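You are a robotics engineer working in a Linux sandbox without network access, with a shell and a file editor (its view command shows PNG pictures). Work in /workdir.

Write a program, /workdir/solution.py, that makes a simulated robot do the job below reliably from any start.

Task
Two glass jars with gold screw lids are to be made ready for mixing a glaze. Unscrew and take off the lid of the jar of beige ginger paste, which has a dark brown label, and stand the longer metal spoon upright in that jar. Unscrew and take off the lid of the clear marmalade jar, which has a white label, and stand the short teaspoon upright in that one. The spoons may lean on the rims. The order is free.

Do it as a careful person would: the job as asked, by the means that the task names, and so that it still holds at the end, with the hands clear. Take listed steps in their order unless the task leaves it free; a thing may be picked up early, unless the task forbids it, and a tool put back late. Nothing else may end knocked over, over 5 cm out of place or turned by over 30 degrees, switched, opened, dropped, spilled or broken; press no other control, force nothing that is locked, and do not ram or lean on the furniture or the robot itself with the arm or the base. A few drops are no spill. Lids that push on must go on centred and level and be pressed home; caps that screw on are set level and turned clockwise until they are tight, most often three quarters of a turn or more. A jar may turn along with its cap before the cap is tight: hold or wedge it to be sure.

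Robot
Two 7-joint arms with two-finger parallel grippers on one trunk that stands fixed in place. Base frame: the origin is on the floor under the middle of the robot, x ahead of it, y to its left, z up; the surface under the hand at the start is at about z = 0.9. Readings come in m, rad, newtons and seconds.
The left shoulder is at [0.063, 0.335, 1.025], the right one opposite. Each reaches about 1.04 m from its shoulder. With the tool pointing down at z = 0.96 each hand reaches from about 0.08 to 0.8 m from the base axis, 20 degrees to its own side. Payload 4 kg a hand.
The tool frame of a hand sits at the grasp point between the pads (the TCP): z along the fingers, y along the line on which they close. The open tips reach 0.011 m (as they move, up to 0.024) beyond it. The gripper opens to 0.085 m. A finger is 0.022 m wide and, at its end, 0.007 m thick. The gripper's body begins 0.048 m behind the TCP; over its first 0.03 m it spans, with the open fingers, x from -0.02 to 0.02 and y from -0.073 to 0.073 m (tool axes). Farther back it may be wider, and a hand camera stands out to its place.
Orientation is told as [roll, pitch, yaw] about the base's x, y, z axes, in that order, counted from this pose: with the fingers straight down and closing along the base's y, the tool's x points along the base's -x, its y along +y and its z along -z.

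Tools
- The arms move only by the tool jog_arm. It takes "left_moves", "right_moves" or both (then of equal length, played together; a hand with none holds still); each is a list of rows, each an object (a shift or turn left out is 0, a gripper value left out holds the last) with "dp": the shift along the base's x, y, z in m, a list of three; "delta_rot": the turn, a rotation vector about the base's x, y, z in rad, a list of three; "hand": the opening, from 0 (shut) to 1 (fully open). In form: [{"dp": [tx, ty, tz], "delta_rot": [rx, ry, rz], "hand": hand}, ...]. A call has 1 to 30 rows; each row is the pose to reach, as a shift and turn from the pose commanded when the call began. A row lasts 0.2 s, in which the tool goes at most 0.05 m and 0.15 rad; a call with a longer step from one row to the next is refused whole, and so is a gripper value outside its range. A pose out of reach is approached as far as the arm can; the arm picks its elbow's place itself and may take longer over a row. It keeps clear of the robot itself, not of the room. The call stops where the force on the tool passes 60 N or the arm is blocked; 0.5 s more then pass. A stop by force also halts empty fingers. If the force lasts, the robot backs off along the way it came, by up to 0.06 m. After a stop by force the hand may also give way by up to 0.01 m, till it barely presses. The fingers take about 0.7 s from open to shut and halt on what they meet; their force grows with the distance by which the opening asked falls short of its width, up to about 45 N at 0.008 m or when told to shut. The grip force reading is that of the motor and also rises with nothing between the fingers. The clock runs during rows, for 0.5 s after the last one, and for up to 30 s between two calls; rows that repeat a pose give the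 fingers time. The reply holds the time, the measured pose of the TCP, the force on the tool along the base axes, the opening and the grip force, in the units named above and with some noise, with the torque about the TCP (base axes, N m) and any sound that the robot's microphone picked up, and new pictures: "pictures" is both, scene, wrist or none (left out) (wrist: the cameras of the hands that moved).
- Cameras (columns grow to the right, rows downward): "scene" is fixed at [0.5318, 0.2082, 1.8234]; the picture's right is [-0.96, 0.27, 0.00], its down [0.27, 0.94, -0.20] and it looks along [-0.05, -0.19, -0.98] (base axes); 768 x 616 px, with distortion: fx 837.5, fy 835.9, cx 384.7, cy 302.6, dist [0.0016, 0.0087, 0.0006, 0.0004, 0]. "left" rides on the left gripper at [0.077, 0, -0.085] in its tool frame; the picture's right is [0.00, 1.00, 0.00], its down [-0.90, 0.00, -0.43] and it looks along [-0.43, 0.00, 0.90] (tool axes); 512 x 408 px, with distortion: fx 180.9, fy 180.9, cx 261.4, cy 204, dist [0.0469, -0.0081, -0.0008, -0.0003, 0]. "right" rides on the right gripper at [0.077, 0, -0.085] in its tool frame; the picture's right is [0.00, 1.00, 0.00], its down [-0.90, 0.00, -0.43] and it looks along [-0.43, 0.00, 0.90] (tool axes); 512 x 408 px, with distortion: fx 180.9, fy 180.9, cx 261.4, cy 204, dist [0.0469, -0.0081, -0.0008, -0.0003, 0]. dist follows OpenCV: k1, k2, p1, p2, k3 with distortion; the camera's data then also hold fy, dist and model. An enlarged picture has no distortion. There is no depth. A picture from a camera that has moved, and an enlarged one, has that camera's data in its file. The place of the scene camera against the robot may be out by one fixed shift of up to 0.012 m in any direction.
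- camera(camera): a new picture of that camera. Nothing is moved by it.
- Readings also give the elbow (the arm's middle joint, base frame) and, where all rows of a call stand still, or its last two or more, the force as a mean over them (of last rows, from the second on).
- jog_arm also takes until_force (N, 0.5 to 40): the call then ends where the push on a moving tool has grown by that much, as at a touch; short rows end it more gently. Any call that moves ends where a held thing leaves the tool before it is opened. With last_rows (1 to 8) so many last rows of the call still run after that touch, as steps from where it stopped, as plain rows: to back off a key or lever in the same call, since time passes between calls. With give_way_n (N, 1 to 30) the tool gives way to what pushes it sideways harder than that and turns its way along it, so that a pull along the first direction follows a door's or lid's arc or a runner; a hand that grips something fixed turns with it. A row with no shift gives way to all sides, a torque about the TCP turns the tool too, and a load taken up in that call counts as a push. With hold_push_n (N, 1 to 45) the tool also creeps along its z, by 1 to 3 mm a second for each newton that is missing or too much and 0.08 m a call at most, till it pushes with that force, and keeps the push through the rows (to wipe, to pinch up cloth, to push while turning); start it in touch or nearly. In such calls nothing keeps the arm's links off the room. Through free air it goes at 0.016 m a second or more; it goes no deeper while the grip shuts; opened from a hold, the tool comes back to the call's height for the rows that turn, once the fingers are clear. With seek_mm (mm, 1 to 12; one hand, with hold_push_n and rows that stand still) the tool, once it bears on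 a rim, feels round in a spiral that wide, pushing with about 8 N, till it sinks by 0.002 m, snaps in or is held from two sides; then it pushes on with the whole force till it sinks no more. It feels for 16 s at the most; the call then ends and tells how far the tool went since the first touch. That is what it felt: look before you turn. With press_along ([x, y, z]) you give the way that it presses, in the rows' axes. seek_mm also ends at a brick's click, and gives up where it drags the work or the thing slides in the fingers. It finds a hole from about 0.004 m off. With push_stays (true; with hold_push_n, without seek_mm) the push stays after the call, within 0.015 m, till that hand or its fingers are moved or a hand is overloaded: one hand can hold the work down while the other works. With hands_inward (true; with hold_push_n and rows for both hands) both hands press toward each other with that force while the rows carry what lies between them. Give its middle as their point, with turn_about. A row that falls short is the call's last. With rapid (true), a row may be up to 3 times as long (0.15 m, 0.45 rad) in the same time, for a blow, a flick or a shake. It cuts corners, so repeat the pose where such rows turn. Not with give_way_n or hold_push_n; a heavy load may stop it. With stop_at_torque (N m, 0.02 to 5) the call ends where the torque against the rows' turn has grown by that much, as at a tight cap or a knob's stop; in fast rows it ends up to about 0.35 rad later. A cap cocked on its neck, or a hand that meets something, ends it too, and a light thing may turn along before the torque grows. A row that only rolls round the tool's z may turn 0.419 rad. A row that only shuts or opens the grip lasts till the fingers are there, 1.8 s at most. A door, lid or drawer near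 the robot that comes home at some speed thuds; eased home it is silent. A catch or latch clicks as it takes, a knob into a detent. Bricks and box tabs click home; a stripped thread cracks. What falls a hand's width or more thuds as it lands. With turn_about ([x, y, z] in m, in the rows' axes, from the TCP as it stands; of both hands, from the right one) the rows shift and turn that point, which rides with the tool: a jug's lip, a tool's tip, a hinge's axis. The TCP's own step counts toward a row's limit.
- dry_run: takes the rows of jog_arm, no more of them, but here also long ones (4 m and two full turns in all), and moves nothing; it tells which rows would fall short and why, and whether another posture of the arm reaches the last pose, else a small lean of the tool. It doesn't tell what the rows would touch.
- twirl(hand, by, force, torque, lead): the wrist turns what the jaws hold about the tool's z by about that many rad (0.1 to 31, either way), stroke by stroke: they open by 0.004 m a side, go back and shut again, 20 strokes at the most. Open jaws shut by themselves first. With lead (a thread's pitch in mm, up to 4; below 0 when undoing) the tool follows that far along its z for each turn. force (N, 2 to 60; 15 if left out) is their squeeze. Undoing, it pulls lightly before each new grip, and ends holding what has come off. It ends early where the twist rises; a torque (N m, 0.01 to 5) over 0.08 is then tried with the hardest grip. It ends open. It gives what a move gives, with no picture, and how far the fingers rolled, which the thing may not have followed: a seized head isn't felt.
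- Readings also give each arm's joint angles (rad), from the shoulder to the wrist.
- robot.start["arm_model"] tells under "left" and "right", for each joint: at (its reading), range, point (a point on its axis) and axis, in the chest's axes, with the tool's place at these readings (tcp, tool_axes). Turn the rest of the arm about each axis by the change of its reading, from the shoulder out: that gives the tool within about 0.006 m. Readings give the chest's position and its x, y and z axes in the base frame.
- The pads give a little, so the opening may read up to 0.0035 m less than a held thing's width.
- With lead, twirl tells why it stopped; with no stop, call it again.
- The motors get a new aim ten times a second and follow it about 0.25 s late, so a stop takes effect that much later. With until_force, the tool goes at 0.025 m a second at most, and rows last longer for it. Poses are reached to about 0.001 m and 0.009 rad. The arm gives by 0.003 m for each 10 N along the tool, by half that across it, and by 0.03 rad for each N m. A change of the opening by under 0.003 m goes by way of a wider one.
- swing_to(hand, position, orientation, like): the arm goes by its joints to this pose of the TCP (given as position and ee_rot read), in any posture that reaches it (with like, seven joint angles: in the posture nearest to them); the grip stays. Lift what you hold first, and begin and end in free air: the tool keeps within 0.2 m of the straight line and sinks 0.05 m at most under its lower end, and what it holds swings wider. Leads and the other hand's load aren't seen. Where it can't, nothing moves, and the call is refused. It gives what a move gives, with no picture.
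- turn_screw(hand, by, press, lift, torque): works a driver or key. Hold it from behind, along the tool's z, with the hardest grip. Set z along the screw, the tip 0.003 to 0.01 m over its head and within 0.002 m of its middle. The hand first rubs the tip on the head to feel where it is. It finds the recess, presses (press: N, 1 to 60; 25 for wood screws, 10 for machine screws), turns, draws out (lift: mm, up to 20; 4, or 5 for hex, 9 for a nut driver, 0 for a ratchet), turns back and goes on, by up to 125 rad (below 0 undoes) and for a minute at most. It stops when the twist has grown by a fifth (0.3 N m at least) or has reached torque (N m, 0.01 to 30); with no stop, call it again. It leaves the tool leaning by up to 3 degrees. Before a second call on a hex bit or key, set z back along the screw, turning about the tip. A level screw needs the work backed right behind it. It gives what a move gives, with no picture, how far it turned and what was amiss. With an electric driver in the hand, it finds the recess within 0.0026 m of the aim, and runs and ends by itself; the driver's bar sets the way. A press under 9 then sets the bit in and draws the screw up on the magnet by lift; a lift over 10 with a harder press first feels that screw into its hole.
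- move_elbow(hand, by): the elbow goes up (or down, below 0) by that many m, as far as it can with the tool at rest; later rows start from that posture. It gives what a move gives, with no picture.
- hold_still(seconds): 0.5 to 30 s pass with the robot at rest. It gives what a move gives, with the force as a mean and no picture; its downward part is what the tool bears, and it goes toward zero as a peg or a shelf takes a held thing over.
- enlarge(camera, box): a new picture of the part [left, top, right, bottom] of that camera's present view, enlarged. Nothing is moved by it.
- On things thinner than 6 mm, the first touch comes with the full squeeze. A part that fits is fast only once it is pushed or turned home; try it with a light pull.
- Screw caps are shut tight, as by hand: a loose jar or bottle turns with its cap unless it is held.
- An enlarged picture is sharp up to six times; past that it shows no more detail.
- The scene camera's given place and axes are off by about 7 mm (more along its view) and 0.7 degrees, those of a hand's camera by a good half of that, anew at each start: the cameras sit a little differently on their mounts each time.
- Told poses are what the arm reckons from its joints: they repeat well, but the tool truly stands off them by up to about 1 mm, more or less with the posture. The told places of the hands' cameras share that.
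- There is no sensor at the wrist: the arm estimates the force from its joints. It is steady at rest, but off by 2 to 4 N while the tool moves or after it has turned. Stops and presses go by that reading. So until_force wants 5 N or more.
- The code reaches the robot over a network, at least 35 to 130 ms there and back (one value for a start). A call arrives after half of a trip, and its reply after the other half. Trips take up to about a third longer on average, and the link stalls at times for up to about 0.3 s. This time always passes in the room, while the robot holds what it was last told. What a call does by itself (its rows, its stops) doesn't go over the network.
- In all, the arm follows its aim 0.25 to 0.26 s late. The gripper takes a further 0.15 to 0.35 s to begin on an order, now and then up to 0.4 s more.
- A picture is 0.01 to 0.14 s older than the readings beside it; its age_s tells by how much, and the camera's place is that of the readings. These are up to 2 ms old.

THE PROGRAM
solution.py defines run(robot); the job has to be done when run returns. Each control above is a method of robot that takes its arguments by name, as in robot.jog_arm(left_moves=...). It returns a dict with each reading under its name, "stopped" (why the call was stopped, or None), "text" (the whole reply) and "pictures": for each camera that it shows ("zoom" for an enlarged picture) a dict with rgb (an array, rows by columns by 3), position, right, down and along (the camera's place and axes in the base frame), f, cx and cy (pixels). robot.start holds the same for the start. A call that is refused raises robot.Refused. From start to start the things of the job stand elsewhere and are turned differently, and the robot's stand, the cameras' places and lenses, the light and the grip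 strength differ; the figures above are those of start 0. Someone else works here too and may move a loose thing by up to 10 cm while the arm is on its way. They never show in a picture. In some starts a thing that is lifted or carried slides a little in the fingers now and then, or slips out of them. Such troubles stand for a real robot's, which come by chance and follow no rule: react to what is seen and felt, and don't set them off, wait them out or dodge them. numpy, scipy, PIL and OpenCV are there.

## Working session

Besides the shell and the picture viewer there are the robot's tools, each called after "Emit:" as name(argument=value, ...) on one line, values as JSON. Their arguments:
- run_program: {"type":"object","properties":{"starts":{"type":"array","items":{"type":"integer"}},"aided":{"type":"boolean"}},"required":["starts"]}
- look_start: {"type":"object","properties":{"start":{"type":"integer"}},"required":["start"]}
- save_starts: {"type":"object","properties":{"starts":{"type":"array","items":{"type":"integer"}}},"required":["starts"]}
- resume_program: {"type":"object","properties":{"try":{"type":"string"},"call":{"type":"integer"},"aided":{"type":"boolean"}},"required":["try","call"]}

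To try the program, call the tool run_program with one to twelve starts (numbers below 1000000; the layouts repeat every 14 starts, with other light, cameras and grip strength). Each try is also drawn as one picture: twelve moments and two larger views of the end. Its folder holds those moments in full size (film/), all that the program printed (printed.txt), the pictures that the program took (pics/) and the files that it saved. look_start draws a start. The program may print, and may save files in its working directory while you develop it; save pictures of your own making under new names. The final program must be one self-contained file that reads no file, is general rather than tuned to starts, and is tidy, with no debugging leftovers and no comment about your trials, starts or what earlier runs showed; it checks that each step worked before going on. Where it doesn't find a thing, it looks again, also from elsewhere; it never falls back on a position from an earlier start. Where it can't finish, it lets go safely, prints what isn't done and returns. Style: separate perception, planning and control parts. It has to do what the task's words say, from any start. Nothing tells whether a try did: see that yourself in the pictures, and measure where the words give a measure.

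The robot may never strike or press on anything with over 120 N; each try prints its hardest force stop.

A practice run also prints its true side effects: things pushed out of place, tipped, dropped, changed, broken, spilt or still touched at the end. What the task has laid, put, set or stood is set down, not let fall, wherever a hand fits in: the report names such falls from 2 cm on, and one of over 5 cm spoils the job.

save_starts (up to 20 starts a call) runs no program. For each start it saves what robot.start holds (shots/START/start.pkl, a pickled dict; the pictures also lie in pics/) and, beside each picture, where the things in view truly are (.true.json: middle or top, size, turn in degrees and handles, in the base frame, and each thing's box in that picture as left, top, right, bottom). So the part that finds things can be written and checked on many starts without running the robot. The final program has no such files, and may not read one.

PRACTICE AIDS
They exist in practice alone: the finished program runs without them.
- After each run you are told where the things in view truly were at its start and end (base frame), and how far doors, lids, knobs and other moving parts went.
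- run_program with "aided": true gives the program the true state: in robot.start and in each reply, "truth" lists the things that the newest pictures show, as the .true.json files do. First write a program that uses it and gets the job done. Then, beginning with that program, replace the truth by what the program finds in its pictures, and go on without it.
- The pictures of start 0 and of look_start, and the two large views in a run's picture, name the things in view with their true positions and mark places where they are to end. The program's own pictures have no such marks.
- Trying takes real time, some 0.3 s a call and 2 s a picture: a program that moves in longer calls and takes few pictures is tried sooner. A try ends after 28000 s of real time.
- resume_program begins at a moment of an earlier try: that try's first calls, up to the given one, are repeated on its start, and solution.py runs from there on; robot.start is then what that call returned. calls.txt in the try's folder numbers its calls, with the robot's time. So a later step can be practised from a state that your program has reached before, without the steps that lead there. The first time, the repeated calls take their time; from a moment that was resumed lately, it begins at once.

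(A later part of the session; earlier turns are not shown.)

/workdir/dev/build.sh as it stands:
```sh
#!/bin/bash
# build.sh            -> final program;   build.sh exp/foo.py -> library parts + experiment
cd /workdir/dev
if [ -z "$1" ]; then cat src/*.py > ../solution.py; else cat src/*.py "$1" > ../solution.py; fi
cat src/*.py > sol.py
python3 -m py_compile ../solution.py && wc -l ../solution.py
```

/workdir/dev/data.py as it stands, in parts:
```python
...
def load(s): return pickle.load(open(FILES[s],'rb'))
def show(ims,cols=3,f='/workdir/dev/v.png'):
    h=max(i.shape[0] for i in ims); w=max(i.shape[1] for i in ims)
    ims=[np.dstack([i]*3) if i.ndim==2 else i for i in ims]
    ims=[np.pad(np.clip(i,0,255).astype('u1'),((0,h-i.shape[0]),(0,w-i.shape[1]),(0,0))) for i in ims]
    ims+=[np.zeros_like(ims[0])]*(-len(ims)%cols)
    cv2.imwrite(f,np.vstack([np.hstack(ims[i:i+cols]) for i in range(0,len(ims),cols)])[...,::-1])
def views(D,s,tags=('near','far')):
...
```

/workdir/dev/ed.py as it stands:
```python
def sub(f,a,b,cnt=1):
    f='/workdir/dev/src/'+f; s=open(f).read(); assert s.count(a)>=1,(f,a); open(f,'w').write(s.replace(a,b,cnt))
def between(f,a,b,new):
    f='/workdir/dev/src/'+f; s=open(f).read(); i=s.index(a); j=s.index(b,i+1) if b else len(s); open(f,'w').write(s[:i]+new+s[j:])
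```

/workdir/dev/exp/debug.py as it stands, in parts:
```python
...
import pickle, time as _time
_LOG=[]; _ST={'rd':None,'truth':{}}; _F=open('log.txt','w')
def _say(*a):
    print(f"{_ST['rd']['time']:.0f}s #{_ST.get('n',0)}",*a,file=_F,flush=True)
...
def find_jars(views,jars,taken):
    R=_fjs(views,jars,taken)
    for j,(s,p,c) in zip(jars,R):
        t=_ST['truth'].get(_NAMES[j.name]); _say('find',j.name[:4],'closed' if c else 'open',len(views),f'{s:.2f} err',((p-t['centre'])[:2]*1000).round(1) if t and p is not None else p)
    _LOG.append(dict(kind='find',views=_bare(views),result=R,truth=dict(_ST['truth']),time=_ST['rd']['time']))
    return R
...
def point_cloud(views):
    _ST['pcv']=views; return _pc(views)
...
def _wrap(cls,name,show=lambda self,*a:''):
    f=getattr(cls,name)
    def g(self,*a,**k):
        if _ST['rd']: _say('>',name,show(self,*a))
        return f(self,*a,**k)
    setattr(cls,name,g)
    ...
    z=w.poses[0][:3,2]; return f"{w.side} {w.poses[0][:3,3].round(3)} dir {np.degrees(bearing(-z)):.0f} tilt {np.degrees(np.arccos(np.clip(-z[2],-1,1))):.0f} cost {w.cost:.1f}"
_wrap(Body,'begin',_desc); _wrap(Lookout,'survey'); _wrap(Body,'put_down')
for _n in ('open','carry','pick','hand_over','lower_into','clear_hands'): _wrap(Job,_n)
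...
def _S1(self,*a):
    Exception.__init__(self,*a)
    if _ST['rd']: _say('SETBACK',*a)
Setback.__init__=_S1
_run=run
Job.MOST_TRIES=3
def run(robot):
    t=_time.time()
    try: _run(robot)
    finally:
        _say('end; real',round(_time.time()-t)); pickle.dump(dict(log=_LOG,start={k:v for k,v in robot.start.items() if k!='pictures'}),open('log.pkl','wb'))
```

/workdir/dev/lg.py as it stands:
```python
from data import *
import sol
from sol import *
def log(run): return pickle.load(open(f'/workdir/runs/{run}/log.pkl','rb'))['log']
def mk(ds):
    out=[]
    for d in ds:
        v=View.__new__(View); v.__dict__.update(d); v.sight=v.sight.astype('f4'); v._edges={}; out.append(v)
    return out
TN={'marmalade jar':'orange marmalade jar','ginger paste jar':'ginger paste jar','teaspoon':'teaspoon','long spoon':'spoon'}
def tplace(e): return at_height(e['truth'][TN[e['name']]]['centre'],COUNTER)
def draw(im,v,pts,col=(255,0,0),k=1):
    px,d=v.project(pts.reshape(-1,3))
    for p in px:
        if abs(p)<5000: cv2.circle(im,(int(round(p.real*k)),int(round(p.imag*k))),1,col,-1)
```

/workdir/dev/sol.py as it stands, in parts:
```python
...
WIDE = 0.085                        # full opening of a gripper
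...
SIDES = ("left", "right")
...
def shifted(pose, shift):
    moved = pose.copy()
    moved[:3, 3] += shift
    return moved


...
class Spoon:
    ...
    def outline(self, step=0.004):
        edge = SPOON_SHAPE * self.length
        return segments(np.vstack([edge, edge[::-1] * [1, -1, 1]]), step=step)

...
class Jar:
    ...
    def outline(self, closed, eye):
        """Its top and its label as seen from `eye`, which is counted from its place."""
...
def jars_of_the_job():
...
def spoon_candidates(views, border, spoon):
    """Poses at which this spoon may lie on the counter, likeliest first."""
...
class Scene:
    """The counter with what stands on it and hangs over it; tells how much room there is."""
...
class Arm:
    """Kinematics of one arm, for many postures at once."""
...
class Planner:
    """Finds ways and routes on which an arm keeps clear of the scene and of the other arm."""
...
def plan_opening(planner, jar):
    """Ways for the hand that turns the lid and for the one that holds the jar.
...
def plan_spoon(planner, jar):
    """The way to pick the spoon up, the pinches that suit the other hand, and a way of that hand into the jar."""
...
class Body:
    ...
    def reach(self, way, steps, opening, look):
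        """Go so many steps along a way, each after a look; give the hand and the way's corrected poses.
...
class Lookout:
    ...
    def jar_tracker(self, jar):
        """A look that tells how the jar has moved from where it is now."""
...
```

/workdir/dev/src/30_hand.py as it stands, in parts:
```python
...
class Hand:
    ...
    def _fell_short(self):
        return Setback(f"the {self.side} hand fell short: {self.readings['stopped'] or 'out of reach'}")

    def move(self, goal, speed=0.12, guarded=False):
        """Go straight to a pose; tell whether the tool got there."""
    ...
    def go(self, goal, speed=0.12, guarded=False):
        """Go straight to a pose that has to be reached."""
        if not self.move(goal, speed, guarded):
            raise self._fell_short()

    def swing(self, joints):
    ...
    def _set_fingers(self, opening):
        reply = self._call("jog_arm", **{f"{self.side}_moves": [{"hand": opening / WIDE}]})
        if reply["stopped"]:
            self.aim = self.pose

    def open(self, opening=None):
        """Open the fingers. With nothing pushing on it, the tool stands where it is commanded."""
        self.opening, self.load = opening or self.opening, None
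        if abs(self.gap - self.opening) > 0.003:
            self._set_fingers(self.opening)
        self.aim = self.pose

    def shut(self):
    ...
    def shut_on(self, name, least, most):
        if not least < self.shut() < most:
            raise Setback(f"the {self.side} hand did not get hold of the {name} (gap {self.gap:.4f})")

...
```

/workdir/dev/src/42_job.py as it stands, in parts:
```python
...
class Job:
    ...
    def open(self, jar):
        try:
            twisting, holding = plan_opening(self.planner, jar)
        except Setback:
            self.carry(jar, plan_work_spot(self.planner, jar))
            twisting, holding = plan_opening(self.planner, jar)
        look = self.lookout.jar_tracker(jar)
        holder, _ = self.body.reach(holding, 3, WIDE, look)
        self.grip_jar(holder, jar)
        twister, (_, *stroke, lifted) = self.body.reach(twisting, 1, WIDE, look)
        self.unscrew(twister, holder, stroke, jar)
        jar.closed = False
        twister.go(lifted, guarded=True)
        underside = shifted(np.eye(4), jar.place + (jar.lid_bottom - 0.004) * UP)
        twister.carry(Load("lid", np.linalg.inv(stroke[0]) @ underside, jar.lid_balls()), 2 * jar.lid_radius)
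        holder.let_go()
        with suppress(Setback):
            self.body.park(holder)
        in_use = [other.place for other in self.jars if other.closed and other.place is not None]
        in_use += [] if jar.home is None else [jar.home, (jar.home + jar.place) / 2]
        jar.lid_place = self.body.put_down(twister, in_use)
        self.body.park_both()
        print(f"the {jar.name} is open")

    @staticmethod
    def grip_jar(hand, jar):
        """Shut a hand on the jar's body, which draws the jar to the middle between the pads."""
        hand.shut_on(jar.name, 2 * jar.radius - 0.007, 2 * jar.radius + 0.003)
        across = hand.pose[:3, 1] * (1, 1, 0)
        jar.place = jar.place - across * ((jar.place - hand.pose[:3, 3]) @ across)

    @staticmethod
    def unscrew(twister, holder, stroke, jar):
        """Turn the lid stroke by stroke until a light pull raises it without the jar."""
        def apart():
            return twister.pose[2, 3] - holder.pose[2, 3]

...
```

```bash
cd /workdir/dev && cat > p1.py <<'EOF'
from ed import *
sub('30_hand.py','''        """Go straight to a pose that has to be reached."""
        if not self.move(goal, speed, guarded):
            raise self._fell_short()
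''','''        """Go straight to a pose that has to be reached; a hand that has given way needs a second move."""
        if not self.move(goal, speed, guarded) and (self.readings["stopped"] or not self.move(goal, speed, guarded)):
            raise self._fell_short()
''')
sub('30_hand.py','''        """Open the fingers. With nothing pushing on it, the tool stands where it is commanded."""
''','')
sub('30_hand.py','''            self._set_fingers(self.opening)
        self.aim = self.pose
''','''            self._set_fingers(self.opening)
''')
sub('42_job.py','''        look = self.lookout.jar_tracker(jar)
        holder, _ = self.body.reach(holding, 3, WIDE, look)
        self.grip_jar(holder, jar)
        twister, (_, *stroke, lifted) = self.body.reach(twisting, 1, WIDE, look)
''','''        planned = jar.place
        holder, _ = self.body.reach(holding, 3, WIDE, self.lookout.jar_tracker(jar))
        self.grip_jar(holder, jar)
        twister, (_, *stroke, lifted) = self.body.reach(twisting, 1, WIDE,
                                                        lambda _: shifted(np.eye(4), jar.place - planned))
''')
sub('42_job.py','''    @staticmethod
    def grip_jar(hand, jar):
        """Shut a hand on the jar's body, which draws the jar to the middle between the pads."""
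        hand.shut_on(jar.name, 2 * jar.radius - 0.007, 2 * jar.radius + 0.003)
''','''    def grip_jar(self, hand, jar):
        """Shut a hand on the jar's body, which draws the jar to the middle between the pads."""
        hand.shut_on(jar.name, 2 * jar.radius - 0.007, 2 * jar.radius + 0.003)
        self.lookout.jar_tracker(jar)(hand)
''')
EOF
python3 p1.py
python3 - <<'EOF'
s=open('/workdir/dev/exp/debug.py').read()
s=s.replace("_LOG=[]; _ST","""import resource
class _Log:
    f=open('log.pks','wb')
    def append(self,d): pickle.dump(d,self.f); self.f.flush()
_LOG=_Log(); _ST""")
s=s.replace("""_say('end; real',round(_time.time()-t)); pickle.dump(dict(log=_LOG,start={k:v for k,v in robot.start.items() if k!='pictures'}),open('log.pkl','wb'))""",
"""_say('end; real',round(_time.time()-t),'cpu',round(_time.process_time()),'rss',resource.getrusage(0).ru_maxrss//1024)""")
s=s.replace("    t=_time.time()\n","    t=_time.time(); _LOG.append(dict(kind='start',start={k:v for k,v in robot.start.items() if k!='pictures'}))\n")
s=s.replace("    if _ST['rd']: _say('SETBACK',*a)","    if _ST['rd'] and 'no room to stand' not in a[0]: _say('SETBACK',*a)")
s=s.replace("Job.MOST_TRIES=3","Job.MOST_TRIES=5")
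s=s.replace("_wrap(Body,'begin',_desc); _wrap(Lookout,'survey');","_wrap(Body,'begin',_desc); _wrap(Lookout,'survey',lambda self:f'rss {resource.getrusage(0).ru_maxrss//1024}');")
open('/workdir/dev/exp/debug.py','w').write(s)
s=open('/workdir/dev/lg.py').read()
s=s.replace("def log(run): return pickle.load(open(f'/workdir/runs/{run}/log.pkl','rb'))['log']",
"""def log(run):
    import os
    if os.path.exists(f'/workdir/runs/{run}/log.pkl'):
        yield from pickle.load(open(f'/workdir/runs/{run}/log.pkl','rb'))['log']; return
    f=open(f'/workdir/runs/{run}/log.pks','rb')
    while True:
        try: yield pickle.load(f)
        except EOFError: return""")
open('/workdir/dev/lg.py','w').write(s)
EOF
./build.sh exp/debug.py
cat > t_mem.py <<'EOF'
from lg import *
import resource
def rss(t): print(t,resource.getrusage(0).ru_maxrss//1024,round(time.process_time(),1),flush=True)
D=load(5); rss('load'); V=views(D,5); rss(f'views {len(V)}')
J=jars_of_the_job(); R=find_jars(V,J,[]); rss('jars')
c=point_cloud([v for v in V if v.tag=='near' and v.side=='left']); rss('cloud')
cloud,border,jars=pickle.load(open('found5.pkl','rb'))
spoon_candidates([v for v in V if v.tag=='near'],border,J[0].spoon); rss('spoon')
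for a,b in zip(J,jars): a.place=b.place; a.spoon.pose=b.spoon.pose
pl=Planner({k:Arm(D['start'],k) for k in SIDES}); pl.scene=Scene(cloud,border,J); rss('scene')
plan_opening(pl,J[0]); rss('open'); plan_spoon(pl,J[0]); rss('plan spoon')
EOF
python3 t_mem.py
```

```text
1830 ../solution.py
load 108 0.5
views 26 190 1.2
jars 306 6.2
cloud 342 17.1
spoon 453 20.2
scene 544 20.9
open 544 22.2
plan spoon 544 24.2
```

Emit:
run_program(starts=[2,5,6,7,10,11], aided=true)

```text
start 2: the program ran to its end; ended at 816 s after 506 calls; force stops 0; side effects: none; picture: runs/018_start2/film.png
truly, at the start (base frame, m): ginger paste jar middle [0.744, -0.153, 0.962], turned -70.0 degrees; spoon middle [0.406, 0.197, 0.909], turned -110.0 degrees; orange marmalade jar middle [0.433, -0.218, 0.951], turned 129.0 degrees; teaspoon middle [0.536, -0.071, 0.907], turned 29.0 degrees; jam jar top [0.433, -0.218, 0.904], turned 129.0 degrees; lid middle [0.433, -0.218, 0.999], turned 129.0 degrees; batter tub lid middle [0.523, -0.435, 1.105], turned -90.0 degrees; batter tub middle [0.523, -0.435, 1.003], turned -90.0 degrees; yellow citrus reamer middle [0.624, -0.237, 1.03], turned -90.0 degrees; juicer cup middle [0.616, -0.236, 0.961], turned -90.0 degrees; gold jar lid middle [0.744, -0.153, 1.022], turned -70.0 degrees; steel milk jug middle [0.719, -0.286, 0.947], turned -150.0 degrees; hand soap pump middle [0.775, -0.086, 1.091], slid to -0.0 (shut 0.0, open 0.012)
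truly, at the end (base frame, m): ginger paste jar middle [0.744, -0.153, 0.962], turned -70.0 degrees; spoon middle [0.406, 0.197, 0.909], turned -110.0 degrees; ginger jar top [0.744, -0.153, 0.905], turned -70.0 degrees; orange marmalade jar middle [0.433, -0.218, 0.951], turned 129.0 degrees; teaspoon middle [0.433, -0.203, 0.973], turned -66.0 degrees; batter tub lid middle [0.523, -0.435, 1.105], turned -90.0 degrees; batter tub middle [0.523, -0.435, 1.003], turned -90.0 degrees; yellow citrus reamer middle [0.624, -0.237, 1.03], turned -90.0 degrees; juicer cup middle [0.616, -0.236, 0.961], turned -90.0 degrees; spare tub lid middle [0.677, -0.609, 1.107], turned -90.0 degrees
truly, parts that move: hand soap pump slides from 0 (shut) to 12 (open) mm: -0 at the start, -0 to -0 on the way, -0 at the end; front lid clip turns from 0 (shut) to 110 (open) degrees: 0 at the start, 0 to 0 on the way, 0 at the end; left lid clip turns from 0 (shut) to 110 (open) degrees: 0 at the start, 0 to 0 on the way, 0 at the end
the marmalade jar is open
the teaspoon stands in the marmalade jar
setback: there is no free route for the right arm
setback: the ginger paste jar is not to be seen where it was
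setback: the ginger paste jar is not to be seen where it was
setback: the ginger paste jar is not to be seen where it was
setback: the ginger paste jar is not to be seen where it was
not done: the lid of the ginger paste jar is not off; the long spoon does not stand in the ginger paste jar

start 5: the program ran to its end; ended at 614 s after 357 calls; force stops 0; side effects: none; picture: runs/018_start5/film.png
truly, at the start (base frame, m): ginger paste jar middle [0.542, -0.012, 0.962], turned -166.0 degrees; spoon middle [0.587, 0.201, 0.909], turned 112.0 degrees; orange marmalade jar middle [0.4, -0.106, 0.951], turned 48.0 degrees; teaspoon middle [0.454, 0.204, 0.907], turned 55.0 degrees; jam jar top [0.4, -0.106, 0.904], turned 48.0 degrees; lid middle [0.4, -0.106, 0.999], turned 48.0 degrees; gold jar lid middle [0.542, -0.012, 1.022], turned -166.0 degrees; batter tub lid middle [0.473, -0.385, 1.105], turned -90.0 degrees; yellow citrus reamer middle [0.574, -0.187, 1.03], turned -90.0 degrees; juicer cup middle [0.566, -0.187, 0.961], turned -90.0 degrees; batter tub middle [0.473, -0.385, 1.003], turned -90.0 degrees; hand soap pump middle [0.725, -0.036, 1.091], slid to -0.0 (shut 0.0, open 0.012); steel milk jug middle [0.669, -0.236, 0.947], turned -150.0 degrees; hand soap bottle middle [0.733, -0.04, 0.986], turned -65.0 degrees
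truly, at the end (base frame, m): ginger paste jar middle [0.542, -0.014, 0.962], turned -166.0 degrees; spoon middle [0.545, -0.033, 0.997], turned 97.0 degrees; ginger jar top [0.542, -0.014, 0.905], turned -166.0 degrees; orange marmalade jar middle [0.401, -0.106, 0.951], turned 49.0 degrees; teaspoon middle [0.409, -0.12, 0.973], turned 133.0 degrees; jam jar top [0.401, -0.106, 0.904], turned 49.0 degrees; batter tub lid middle [0.473, -0.385, 1.105], turned -90.0 degrees; batter tub middle [0.473, -0.385, 1.003], turned -90.0 degrees; yellow citrus reamer middle [0.574, -0.187, 1.03], turned -90.0 degrees; spare tub lid middle [0.627, -0.559, 1.107], turned -90.0 degrees; juicer cup middle [0.566, -0.187, 0.961], turned -90.0 degrees; spare tub middle [0.627, -0.562, 1.004], turned -90.0 degrees; gold jar lid middle [0.52, 0.111, 0.906], turned -76.0 degrees
truly, parts that move: hand soap pump slides from 0 (shut) to 12 (open) mm: -0 at the start, -0 to -0 on the way, -0 at the end; front lid clip turns from 0 (shut) to 110 (open) degrees: 0 at the start, 0 to 0 on the way, 0 at the end; right wall cupboard door turns from 0 (shut) to 108 (open) degrees: 0 at the start, 0 to 0 on the way, 0 at the end; left lid clip turns from 0 (shut) to 110 (open) degrees: 0 at the start, 0 to 0 on the way, 0 at the end
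the marmalade jar is open
the teaspoon stands in the marmalade jar
the ginger paste jar is open
setback: the long spoon is not to be seen where it lay
the long spoon stands in the ginger paste jar
both jars are ready

start 6: the program ran to its end; ended at 998 s after 623 calls; force stops 0; side effects: spilled 4 ml or g; something was spilt; picture: runs/018_start6/film.png
truly, at the start (base frame, m): ginger paste jar middle [0.673, 0.009, 0.962], turned 105.0 degrees; spoon middle [0.498, 0.28, 0.909], turned 113.0 degrees; ginger jar top [0.673, 0.009, 0.905], turned 105.0 degrees; orange marmalade jar middle [0.346, -0.189, 0.951], turned 30.0 degrees; teaspoon middle [0.353, -0.002, 0.907], turned 126.0 degrees; jam jar top [0.346, -0.189, 0.904], turned 30.0 degrees; lid middle [0.346, -0.189, 0.999], turned 30.0 degrees; batter tub lid middle [0.473, -0.435, 1.105], turned -90.0 degrees; yellow citrus reamer middle [0.574, -0.237, 1.03], turned -90.0 degrees; batter tub middle [0.473, -0.435, 1.003], turned -90.0 degrees; juicer cup middle [0.566, -0.236, 0.961], turned -90.0 degrees; hand soap pump middle [0.725, -0.086, 1.091], slid to -0.0 (shut 0.0, open 0.012); steel milk jug middle [0.669, -0.286, 0.947], turned -150.0 degrees; gold jar lid middle [0.673, 0.009, 1.022], turned 105.0 degrees; front lid clip middle [0.788, -0.166, 1.1], turned to 0.0 degrees (shut 0.0, open 110.0); hand soap bottle middle [0.733, -0.09, 0.986], turned -65.0 degrees
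truly, at the end (base frame, m): ginger paste jar middle [0.672, 0.008, 0.962], turned 103.0 degrees; spoon middle [0.68, -0.007, 0.996], turned 125.0 degrees; ginger jar top [0.672, 0.008, 0.905], turned 103.0 degrees; orange marmalade jar middle [0.346, -0.188, 0.951], turned 29.0 degrees; teaspoon middle [0.36, -0.182, 0.973], turned 168.0 degrees; batter tub lid middle [0.473, -0.435, 1.105], turned -90.0 degrees; batter tub middle [0.473, -0.435, 1.003], turned -90.0 degrees; yellow citrus reamer middle [0.574, -0.237, 1.03], turned -90.0 degrees; juicer cup middle [0.566, -0.236, 0.961], turned -90.0 degrees; spare tub lid middle [0.627, -0.609, 1.107], turned -90.0 degrees; lid middle [0.479, -0.075, 0.907], turned 75.0 degrees
truly, parts that move: hand soap pump slides from 0 (shut) to 12 (open) mm: -0 at the start, -0 to -0 on the way, -0 at the end; front lid clip turns from 0 (shut) to 110 (open) degrees: 0 at the start, 0 to 0 on the way, 0 at the end; left lid clip turns from 0 (shut) to 110 (open) degrees: 0 at the start, 0 to 0 on the way, 0 at the end; right wall cupboard door turns from 0 (shut) to 108 (open) degrees: 0 at the start, 0 to 0 on the way, 0 at the end; right lid clip turns from 0 (shut) to 110 (open) degrees: 0 at the start, 0 to 0 on the way, 0 at the end; back lid clip turns from 0 (shut) to 110 (open) degrees: 0 at the start, 0 to 0 on the way, 0 at the end
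the marmalade jar is open
the teaspoon stands in the marmalade jar
setback: the ginger paste jar is not to be seen where it was
setback: the ginger paste jar is not to be seen where it was
setback: the ginger paste jar is not to be seen where it was
the ginger paste jar is open
setback: the ginger paste jar is not to be seen where it was
the long spoon stands in the ginger paste jar
both jars are ready

start 7: the program ran to its end; ended at 941 s after 577 calls; force stops 0; side effects: spilled 9 ml or g; something was spilt; picture: runs/018_start7/film.png
truly, at the start (base frame, m): ginger paste jar middle [0.658, -0.061, 0.962], turned 60.0 degrees; spoon middle [0.717, 0.102, 0.909], turned -154.0 degrees; ginger jar top [0.658, -0.061, 0.905], turned 60.0 degrees; orange marmalade jar middle [0.459, -0.174, 0.951], turned 72.0 degrees; teaspoon middle [0.539, 0.22, 0.907], turned -169.0 degrees; jam jar top [0.459, -0.174, 0.904], turned 72.0 degrees; lid middle [0.459, -0.174, 0.999], turned 72.0 degrees; batter tub lid middle [0.523, -0.385, 1.105], turned -90.0 degrees; gold jar lid middle [0.658, -0.061, 1.022], turned 60.0 degrees; batter tub middle [0.523, -0.385, 1.003], turned -90.0 degrees; yellow citrus reamer middle [0.624, -0.187, 1.03], turned -90.0 degrees; juicer cup middle [0.616, -0.187, 0.961], turned -90.0 degrees; hand soap pump middle [0.775, -0.036, 1.091], slid to -0.0 (shut 0.0, open 0.012)
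truly, at the end (base frame, m): ginger paste jar middle [0.659, -0.061, 0.962], turned 61.0 degrees; spoon middle [0.659, 0.275, 0.909], turned 78.0 degrees; ginger jar top [0.659, -0.061, 0.905], turned 61.0 degrees; orange marmalade jar middle [0.459, -0.174, 0.951], turned 72.0 degrees; teaspoon middle [0.457, -0.191, 0.973], turned 91.0 degrees; jam jar top [0.459, -0.174, 0.904], turned 72.0 degrees; batter tub lid middle [0.523, -0.385, 1.105], turned -90.0 degrees; batter tub middle [0.523, -0.385, 1.003], turned -90.0 degrees; yellow citrus reamer middle [0.624, -0.187, 1.03], turned -90.0 degrees; spare tub lid middle [0.677, -0.559, 1.107], turned -90.0 degrees; juicer cup middle [0.616, -0.187, 0.961], turned -90.0 degrees
truly, parts that move: hand soap pump slides from 0 (shut) to 12 (open) mm: -0 at the start, -0 to -0 on the way, -0 at the end; front lid clip turns from 0 (shut) to 110 (open) degrees: 0 at the start, 0 to 0 on the way, 0 at the end; left lid clip turns from 0 (shut) to 110 (open) degrees: 0 at the start, 0 to 0 on the way, 0 at the end; back lid clip turns from 0 (shut) to 110 (open) degrees: 0 at the start, 0 to 0 on the way, 0 at the end; right lid clip turns from 0 (shut) to 110 (open) degrees: 0 at the start, 0 to 0 on the way, 0 at the end
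the marmalade jar is open
the teaspoon stands in the marmalade jar
the ginger paste jar is open
setback: the ginger paste jar is not to be seen where it was
setback: the ginger paste jar is not to be seen where it was
setback: the ginger paste jar is not to be seen where it was
setback: the ginger paste jar is not to be seen where it was
setback: the ginger paste jar is not to be seen where it was
not done: the long spoon does not stand in the ginger paste jar

start 10: the program ran to its end; ended at 618 s after 342 calls; force stops 0; side effects: none; picture: runs/018_start10/film.png
truly, at the start (base frame, m): ginger paste jar middle [0.809, 0.107, 0.962], turned -152.0 degrees; spoon middle [0.665, 0.225, 0.909], turned 78.0 degrees; ginger jar top [0.809, 0.107, 0.905], turned -152.0 degrees; orange marmalade jar middle [0.421, -0.122, 0.951], turned -1.0 degrees; teaspoon middle [0.583, -0.048, 0.907], turned 4.0 degrees; jam jar top [0.421, -0.122, 0.904], turned -1.0 degrees; lid middle [0.421, -0.122, 0.999], turned -1.0 degrees; batter tub lid middle [0.523, -0.385, 1.105], turned -90.0 degrees; yellow citrus reamer middle [0.624, -0.187, 1.03], turned -90.0 degrees; batter tub middle [0.523, -0.385, 1.003], turned -90.0 degrees; juicer cup middle [0.616, -0.187, 0.961], turned -90.0 degrees
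truly, at the end (base frame, m): ginger paste jar middle [0.789, 0.111, 0.962], turned -152.0 degrees; spoon middle [0.796, 0.098, 0.994], turned 141.0 degrees; ginger jar top [0.789, 0.111, 0.905], turned -152.0 degrees; orange marmalade jar middle [0.421, -0.122, 0.951], turned -1.0 degrees; teaspoon middle [0.412, -0.134, 0.973], turned 19.0 degrees; batter tub lid middle [0.523, -0.385, 1.105], turned -90.0 degrees; batter tub middle [0.523, -0.385, 1.003], turned -90.0 degrees; gold jar lid middle [0.521, 0.31, 0.906], turned 72.0 degrees; yellow citrus reamer middle [0.624, -0.187, 1.03], turned -90.0 degrees; spare tub lid middle [0.677, -0.559, 1.107], turned -90.0 degrees; juicer cup middle [0.616, -0.187, 0.961], turned -90.0 degrees
truly, parts that move: hand soap pump slides from 0 (shut) to 12 (open) mm: -0 at the start, -0 to -0 on the way, -0 at the end; front lid clip turns from 0 (shut) to 110 (open) degrees: 0 at the start, 0 to 0 on the way, 0 at the end; left lid clip turns from 0 (shut) to 110 (open) degrees: 0 at the start, 0 to 0 on the way, 0 at the end; back lid clip turns from 0 (shut) to 110 (open) degrees: 0 at the start, 0 to 0 on the way, 0 at the end
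the marmalade jar is open
the teaspoon stands in the marmalade jar
the ginger paste jar is open
the long spoon stands in the ginger paste jar
both jars are ready

start 11: the program ran to its end; ended at 1104 s after 670 calls; force stops 0; side effects: none; picture: runs/018_start11/film.png
truly, at the start (base frame, m): ginger paste jar middle [0.627, 0.02, 0.962], turned 114.0 degrees; spoon middle [0.555, 0.286, 0.909], turned 112.0 degrees; ginger jar top [0.627, 0.02, 0.905], turned 114.0 degrees; orange marmalade jar middle [0.478, -0.148, 0.951], turned -20.0 degrees; teaspoon middle [0.429, 0.218, 0.907], turned 48.0 degrees; jam jar top [0.478, -0.148, 0.904], turned -20.0 degrees; lid middle [0.478, -0.148, 0.999], turned -20.0 degrees; batter tub lid middle [0.523, -0.335, 1.105], turned -90.0 degrees; yellow citrus reamer middle [0.624, -0.137, 1.03], turned -90.0 degrees; batter tub middle [0.523, -0.335, 1.003], turned -90.0 degrees; juicer cup middle [0.616, -0.137, 0.961], turned -90.0 degrees; gold jar lid middle [0.627, 0.02, 1.022], turned 114.0 degrees; steel milk jug middle [0.719, -0.186, 0.947], turned -150.0 degrees; hand soap pump middle [0.775, 0.014, 1.091], slid to -0.0 (shut 0.0, open 0.012); front lid clip middle [0.838, -0.066, 1.1], turned to 0.0 degrees (shut 0.0, open 110.0); hand soap bottle middle [0.783, 0.01, 0.986], turned -65.0 degrees
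truly, at the end (base frame, m): ginger paste jar middle [0.628, 0.018, 0.962], turned 114.0 degrees; spoon middle [0.634, 0.001, 0.997], turned 109.0 degrees; ginger jar top [0.628, 0.018, 0.905], turned 114.0 degrees; orange marmalade jar middle [0.478, -0.149, 0.951], turned -21.0 degrees; teaspoon middle [0.494, -0.154, 0.973], turned 138.0 degrees; jam jar top [0.478, -0.149, 0.904], turned -21.0 degrees; batter tub lid middle [0.523, -0.335, 1.105], turned -90.0 degrees; batter tub middle [0.523, -0.335, 1.003], turned -90.0 degrees; spare tub lid middle [0.677, -0.509, 1.107], turned -90.0 degrees; yellow citrus reamer middle [0.624, -0.137, 1.03], turned -90.0 degrees; gold jar lid middle [0.499, 0.13, 0.906], turned -141.0 degrees; spare tub middle [0.677, -0.512, 1.004], turned -90.0 degrees; juicer cup middle [0.616, -0.137, 0.961], turned -90.0 degrees
truly, parts that move: hand soap pump slides from 0 (shut) to 12 (open) mm: -0 at the start, -0 to -0 on the way, -0 at the end; front lid clip turns from 0 (shut) to 110 (open) degrees: 0 at the start, 0 to 0 on the way, 0 at the end; right wall cupboard door turns from 0 (shut) to 108 (open) degrees: 0 at the start, 0 to 0 on the way, 0 at the end; left lid clip turns from 0 (shut) to 110 (open) degrees: 0 at the start, 0 to 0 on the way, 0 at the end; right lid clip turns from 0 (shut) to 110 (open) degrees: 0 at the start, 0 to 0 on the way, 0 at the end
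the marmalade jar is open
setback: the teaspoon slipped out of the left hand
setback: the teaspoon slipped out of the left hand
setback: the teaspoon slipped out of the left hand
the ginger paste jar is open
setback: the long spoon slipped out of the left hand
the long spoon stands in the ginger paste jar
the teaspoon stands in the marmalade jar
both jars are ready
```

```bash
cd /workdir; sort -k2 -n dev/mem.log | head -2; grep -h "end; real" runs/018_*/log.txt; grep -E "SETBACK|SOUND|STOP| jar ging|find ging|> (begin|open|carry|lower|pick|hand|survey)|handle" runs/018_start7/log.txt | sed -n '12,200p' | cut -c1-130
```

```text
05:04:06 1798 2.80
05:03:26 1809 3.88
618s #342 end; real 1412 cpu 96 rss 525
1104s #670 end; real 2563 cpu 376 rss 583
816s #506 end; real 1662 cpu 295 rss 590
614s #357 end; real 1453 cpu 168 rss 553
998s #623 end; real 2398 cpu 282 rss 585
940s #577 end; real 3051 cpu 162 rss 555
285s #168 > lower_into 
285s #168 > begin right [ 0.454 -0.183  1.164] dir -180 tilt 35 cost 0.7
290s #171 > begin left [ 0.504 -0.009  1.029] dir 75 tilt 65 cost 1.5
314s #185 > begin left [ 0.504 -0.009  1.029] dir 75 tilt 65 cost 1.5
328s #199 handle True 37601 ([0.457, -0.191, 0.973], 83, [0.903, 1.043])
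328s #199 > open 
328s #199 > begin left [0.661 0.026 0.993] dir 90 tilt 68 cost 1.8
345s #203 jar ging closed 1 score 0.76 shift [-2.1  1.4] err [0.8 0.9]
347s #205 jar ging closed 1 score 0.77 shift [-0.2  0.1] err [0.6 1. ]
349s #207 jar ging closed 1 score 0.67 shift [ 0.1 -0.5] err [0.7 0.6]
353s #210 jar ging closed 1 score 0.60 shift [-1.9 -1.4] err [-2.2 -0.9]
355s #211 > begin right [ 0.631 -0.079  1.094] dir -150 tilt 30 cost 3.0
405s #245 > begin right [0.54 0.07 0.97] dir -105 tilt 30 cost 1.5
420s #252 > pick 
423s #253 > begin left [0.687 0.091 1.015] dir -154 tilt 15 cost 0.9
441s #264 > hand_over 
441s #264 > begin left [0.693 0.122 1.071] dir 120 tilt 85 cost 2.0
459s #270 > begin right [0.677 0.03  1.192] dir -134 tilt 53 cost 0.6
483s #285 > lower_into 
483s #285 > begin right [ 0.658 -0.073  1.233] dir -150 tilt 50 cost 0.6
488s #289 > begin left [0.614 0.105 1.051] dir 105 tilt 65 cost 1.4
496s #293 jar ging open 1 score 0.81 shift [1.2 2.7] err [1.2 1.8]
498s #296 jar ging open 1 score 0.80 shift [ 0.3 -0.1] err [1.5 1.7]
505s #300 jar ging open 1 score 0.44 shift [0.  0.8] err [1.5 2.5]
505s #300 SETBACK the ginger paste jar is not to be seen where it was
521s #306 > survey rss 513
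549s #337 find ging open 13 1.29 err [-0.2  3.8]
549s #337 > lower_into 
549s #337 > begin right [ 0.658 -0.068  1.233] dir -150 tilt 50 cost 0.6
556s #340 > begin left [0.614 0.11  1.051] dir 105 tilt 65 cost 1.4
564s #344 jar ging open 1 score 0.55 shift [ 3.5 -3.5] err [3.3 0.3]
566s #347 jar ging open 1 score 0.56 shift [ 1.5 -3.8] err [ 4.8 -3.5]
573s #351 jar ging open 1 score 0.53 shift [-0.1  0.8] err [ 4.6 -2.7]
573s #351 SETBACK the ginger paste jar is not to be seen where it was
589s #357 > survey rss 513
620s #388 find ging open 13 1.40 err [-0.6  4.5]
620s #388 > lower_into 
620s #388 > begin right [ 0.657 -0.067  1.233] dir -150 tilt 50 cost 0.7
628s #391 > begin left [0.614 0.111 1.051] dir 105 tilt 65 cost 1.7
636s #395 jar ging open 1 score 0.50 shift [ 2.3 -1.7] err [1.7 2.7]
636s #395 SETBACK the ginger paste jar is not to be seen where it was
644s #397 > begin right [0.654 0.19  1.029] dir -143 tilt 74 cost 1.9
668s #408 > survey rss 513
730s #471 find ging open 26 1.11 err [ 4.7 -0.5]
766s #475 > pick 
770s #476 > begin left [0.635 0.233 1.015] dir -102 tilt 15 cost 0.9
786s #487 > hand_over 
786s #487 > begin left [0.72  0.161 1.018] dir 90 tilt 55 cost 2.2
797s #492 > begin right [0.66  0.092 1.132] dir -164 tilt 53 cost 0.7
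823s #507 > lower_into 
823s #507 > begin right [ 0.663 -0.072  1.233] dir -150 tilt 50 cost 0.6
833s #512 > begin left [0.62  0.101 1.096] dir 105 tilt 50 cost 1.8
840s #516 jar ging open 1 score 0.63 shift [-2.5  1.2] err [2.3 0.7]
842s #519 jar ging open 1 score 0.62 shift [0.2 1.5] err [2.5 2.3]
849s #523 jar ging open 1 score 0.50 shift [ 1.9 -2.7] err [ 4.4 -0.4]
849s #523 SETBACK the ginger paste jar is not to be seen where it was
864s #528 > survey rss 555
893s #559 find ging open 13 1.25 err [-1.   4.5]
893s #559 > lower_into 
893s #559 > begin right [ 0.66  -0.067  1.233] dir -135 tilt 50 cost 0.9
899s #561 > begin left [0.571 0.093 1.051] dir 120 tilt 65 cost 1.7
908s #565 jar ging open 1 score 0.46 shift [ 5.6 -5.9] err [ 4.6 -1.4]
908s #565 SETBACK the ginger paste jar is not to be seen where it was
916s #567 > begin right [0.674 0.21  1.029] dir -143 tilt 74 cost 2.1
```

```bash
cd /workdir
for s in 2 6; do echo == $s; grep -E "SETBACK|SOUND|STOP| jar ging|> (begin|open|carry)" runs/018_start$s/log.txt | awk '/> open/{n++} n>=2' | cut -c1-110 | head -42; done
```

```text
== 2
338s #200 > open 
338s #200 SETBACK there is no room to open the ginger paste jar
338s #200 > carry 
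338s #200 > begin right [ 0.729 -0.185  1.058] dir -112 tilt 32 cost 1.6
338s #200 SETBACK there is no free route for the right arm
443s #267 > open 
443s #267 SETBACK there is no room to open the ginger paste jar
443s #267 > carry 
443s #267 > begin right [ 0.729 -0.185  1.058] dir -112 tilt 32 cost 1.7
455s #272 jar ging closed 1 score 0.61 shift [ 2.5 -1.5] err [1.6 0.6]
458s #274 jar ging closed 1 score 0.54 shift [-0.4  3.4] err [1.2 4. ]
458s #274 SETBACK the ginger paste jar is not to be seen where it was
561s #344 > open 
561s #344 SETBACK there is no room to open the ginger paste jar
561s #344 > carry 
561s #344 > begin right [ 0.724 -0.183  1.058] dir -120 tilt 32 cost 1.7
572s #349 jar ging closed 1 score 0.59 shift [ 1.8 -2. ] err [0.6 0.5]
574s #351 jar ging closed 1 score 0.53 shift [1.  3.2] err [1.6 3.7]
574s #351 SETBACK the ginger paste jar is not to be seen where it was
680s #420 > open 
680s #420 SETBACK there is no room to open the ginger paste jar
680s #420 > carry 
680s #420 > begin right [ 0.724 -0.183  1.058] dir -120 tilt 32 cost 2.3
690s #424 jar ging closed 1 score 0.61 shift [ 1.9 -3. ] err [ 0.8 -0.5]
692s #426 jar ging closed 1 score 0.55 shift [0.7 4.1] err [1.5 3.6]
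692s #426 SETBACK the ginger paste jar is not to be seen where it was
793s #495 > open 
793s #495 SETBACK there is no room to open the ginger paste jar
793s #495 > carry 
793s #495 > begin right [ 0.729 -0.185  1.058] dir -112 tilt 32 cost 1.3
805s #500 jar ging closed 1 score 0.61 shift [ 2.7 -1.4] err [1.6 0.9]
807s #502 jar ging closed 1 score 0.53 shift [-0.5  3.5] err [1.1 4.5]
807s #502 SETBACK the ginger paste jar is not to be seen where it was
== 6
329s #199 > open 
329s #199 > begin right [0.595 0.054 0.964] dir 150 tilt 76 cost 2.3
349s #204 jar ging closed 1 score 0.81 shift [-0.1 -0.8] err [-2.2  0.8]
351s #206 jar ging closed 1 score 0.80 shift [ 0.3 -0.7] err [-1.9  0.1]
353s #208 jar ging closed 1 score 0.73 shift [0.2 0. ] err [-1.8  0.1]
356s #211 jar ging closed 1 score 0.46 shift [29.  19.2] err [27.3 20.3]
356s #211 SETBACK the ginger paste jar is not to be seen where it was
466s #283 > open 
466s #283 > begin right [0.595 0.054 0.964] dir 150 tilt 76 cost 2.3
478s #288 jar ging closed 1 score 0.80 shift [-0.4 -0.8] err [-2.6  1.2]
480s #290 jar ging closed 1 score 0.81 shift [ 0.7 -0.2] err [-1.9  1. ]
482s #292 jar ging closed 1 score 0.73 shift [-0.4 -0.5] err [-2.3  0.5]
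485s #295 jar ging closed 1 score 0.47 shift [30.3 19.1] err [29.  20.6]
485s #295 SETBACK the ginger paste jar is not to be seen where it was
598s #367 > open 
598s #367 > begin right [0.595 0.053 0.964] dir 150 tilt 76 cost 2.5
611s #372 jar ging closed 1 score 0.79 shift [-0.7 -1.1] err [-2.2  1.1]
612s #374 jar ging closed 1 score 0.77 shift [ 1.  -0.1] err [-1.2  0.9]
614s #376 jar ging closed 1 score 0.72 shift [-0.  -0.4] err [-1.3  0.5]
618s #379 jar ging closed 1 score 0.46 shift [29.3 20. ] err [28.  20.6]
618s #379 SETBACK the ginger paste jar is not to be seen where it was
723s #450 > open 
723s #450 > begin right [0.581 0.009 0.967] dir 180 tilt 84 cost 2.7
736s #456 jar ging closed 1 score 0.73 shift [ 0.2 -0.7] err [-1.3  1. ]
738s #458 jar ging closed 1 score 0.71 shift [-0.3 -0.2] err [-1.6  0.8]
740s #460 jar ging closed 1 score 0.74 shift [1.4 0.1] err [-0.3  1. ]
743s #463 jar ging closed 1 score 0.69 shift [ 4.4 -0.5] err [3.1 0.5]
743s #463 > begin left [0.64  0.026 1.094] dir 150 tilt 30 cost 3.1
798s #500 > begin left [0.68 0.17 0.97] dir -165 tilt 30 cost 1.4
819s #509 > begin left [0.494 0.285 1.016] dir -180 tilt 0 cost 0.3
835s #519 > begin left [0.52  0.257 1.018] dir 90 tilt 40 cost 1.8
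843s #522 > begin right [0.449 0.152 1.075] dir -160 tilt 74 cost 1.1
869s #537 > begin right [ 0.674 -0.004  1.231] dir -150 tilt 65 cost 1.3
877s #541 > begin left [0.59  0.157 1.051] dir 120 tilt 65 cost 1.8
885s #545 jar ging open 1 score 0.80 shift [-5.5  2.7] err [-1.4  2.2]
887s #548 jar ging open 1 score 0.82 shift [-0.1  0.1] err [-1.5  2.3]
894s #552 jar ging open 1 score 0.54 shift [-0.5 -0.4] err [-2.   1.9]
894s #552 SETBACK the ginger paste jar is not to be seen where it was
937s #588 > begin right [ 6.74e-01 -1.00e-03  1.23e+00] dir -165 tilt 65 cost 1.0
946s #591 > begin left [0.628 0.175 1.051] dir 105 tilt 65 cost 1.7
954s #595 jar ging open 1 score 0.68 shift [-0.9 -0.4] err [ 0.3 -0.5]
955s #598 jar ging open 1 score 0.67 shift [-0.1  0. ] err [ 0.2 -0.5]
```

```bash
cd /workdir/dev && cat > t_low.py <<'EOF'
from lg import *
ims=[]
for run in ('018_start2','018_start6','018_start7'):
    n=0
    for e in log(run):
        if e['kind']=='jar' and e['score']<.57 and n<3:
            n+=1; v=mk(e['views'])[0]; jar=[j for j in jars_of_the_job() if j.name==e['name']][0]
            im=v.rgb.copy(); im[v.sight<0.3]//=2
            draw(im,v,jar.outline(e['closed'],v.origin-e['result']).mean(1)+e['result'])
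            cv2.putText(im,f"{run[-6:]} {e['score']:.2f} t{e['time']:.0f}",(5,20),0,.6,(0,255,0),2); ims.append(im)
show(ims)
EOF
python3 t_low.py
```

```text
(no output)
```

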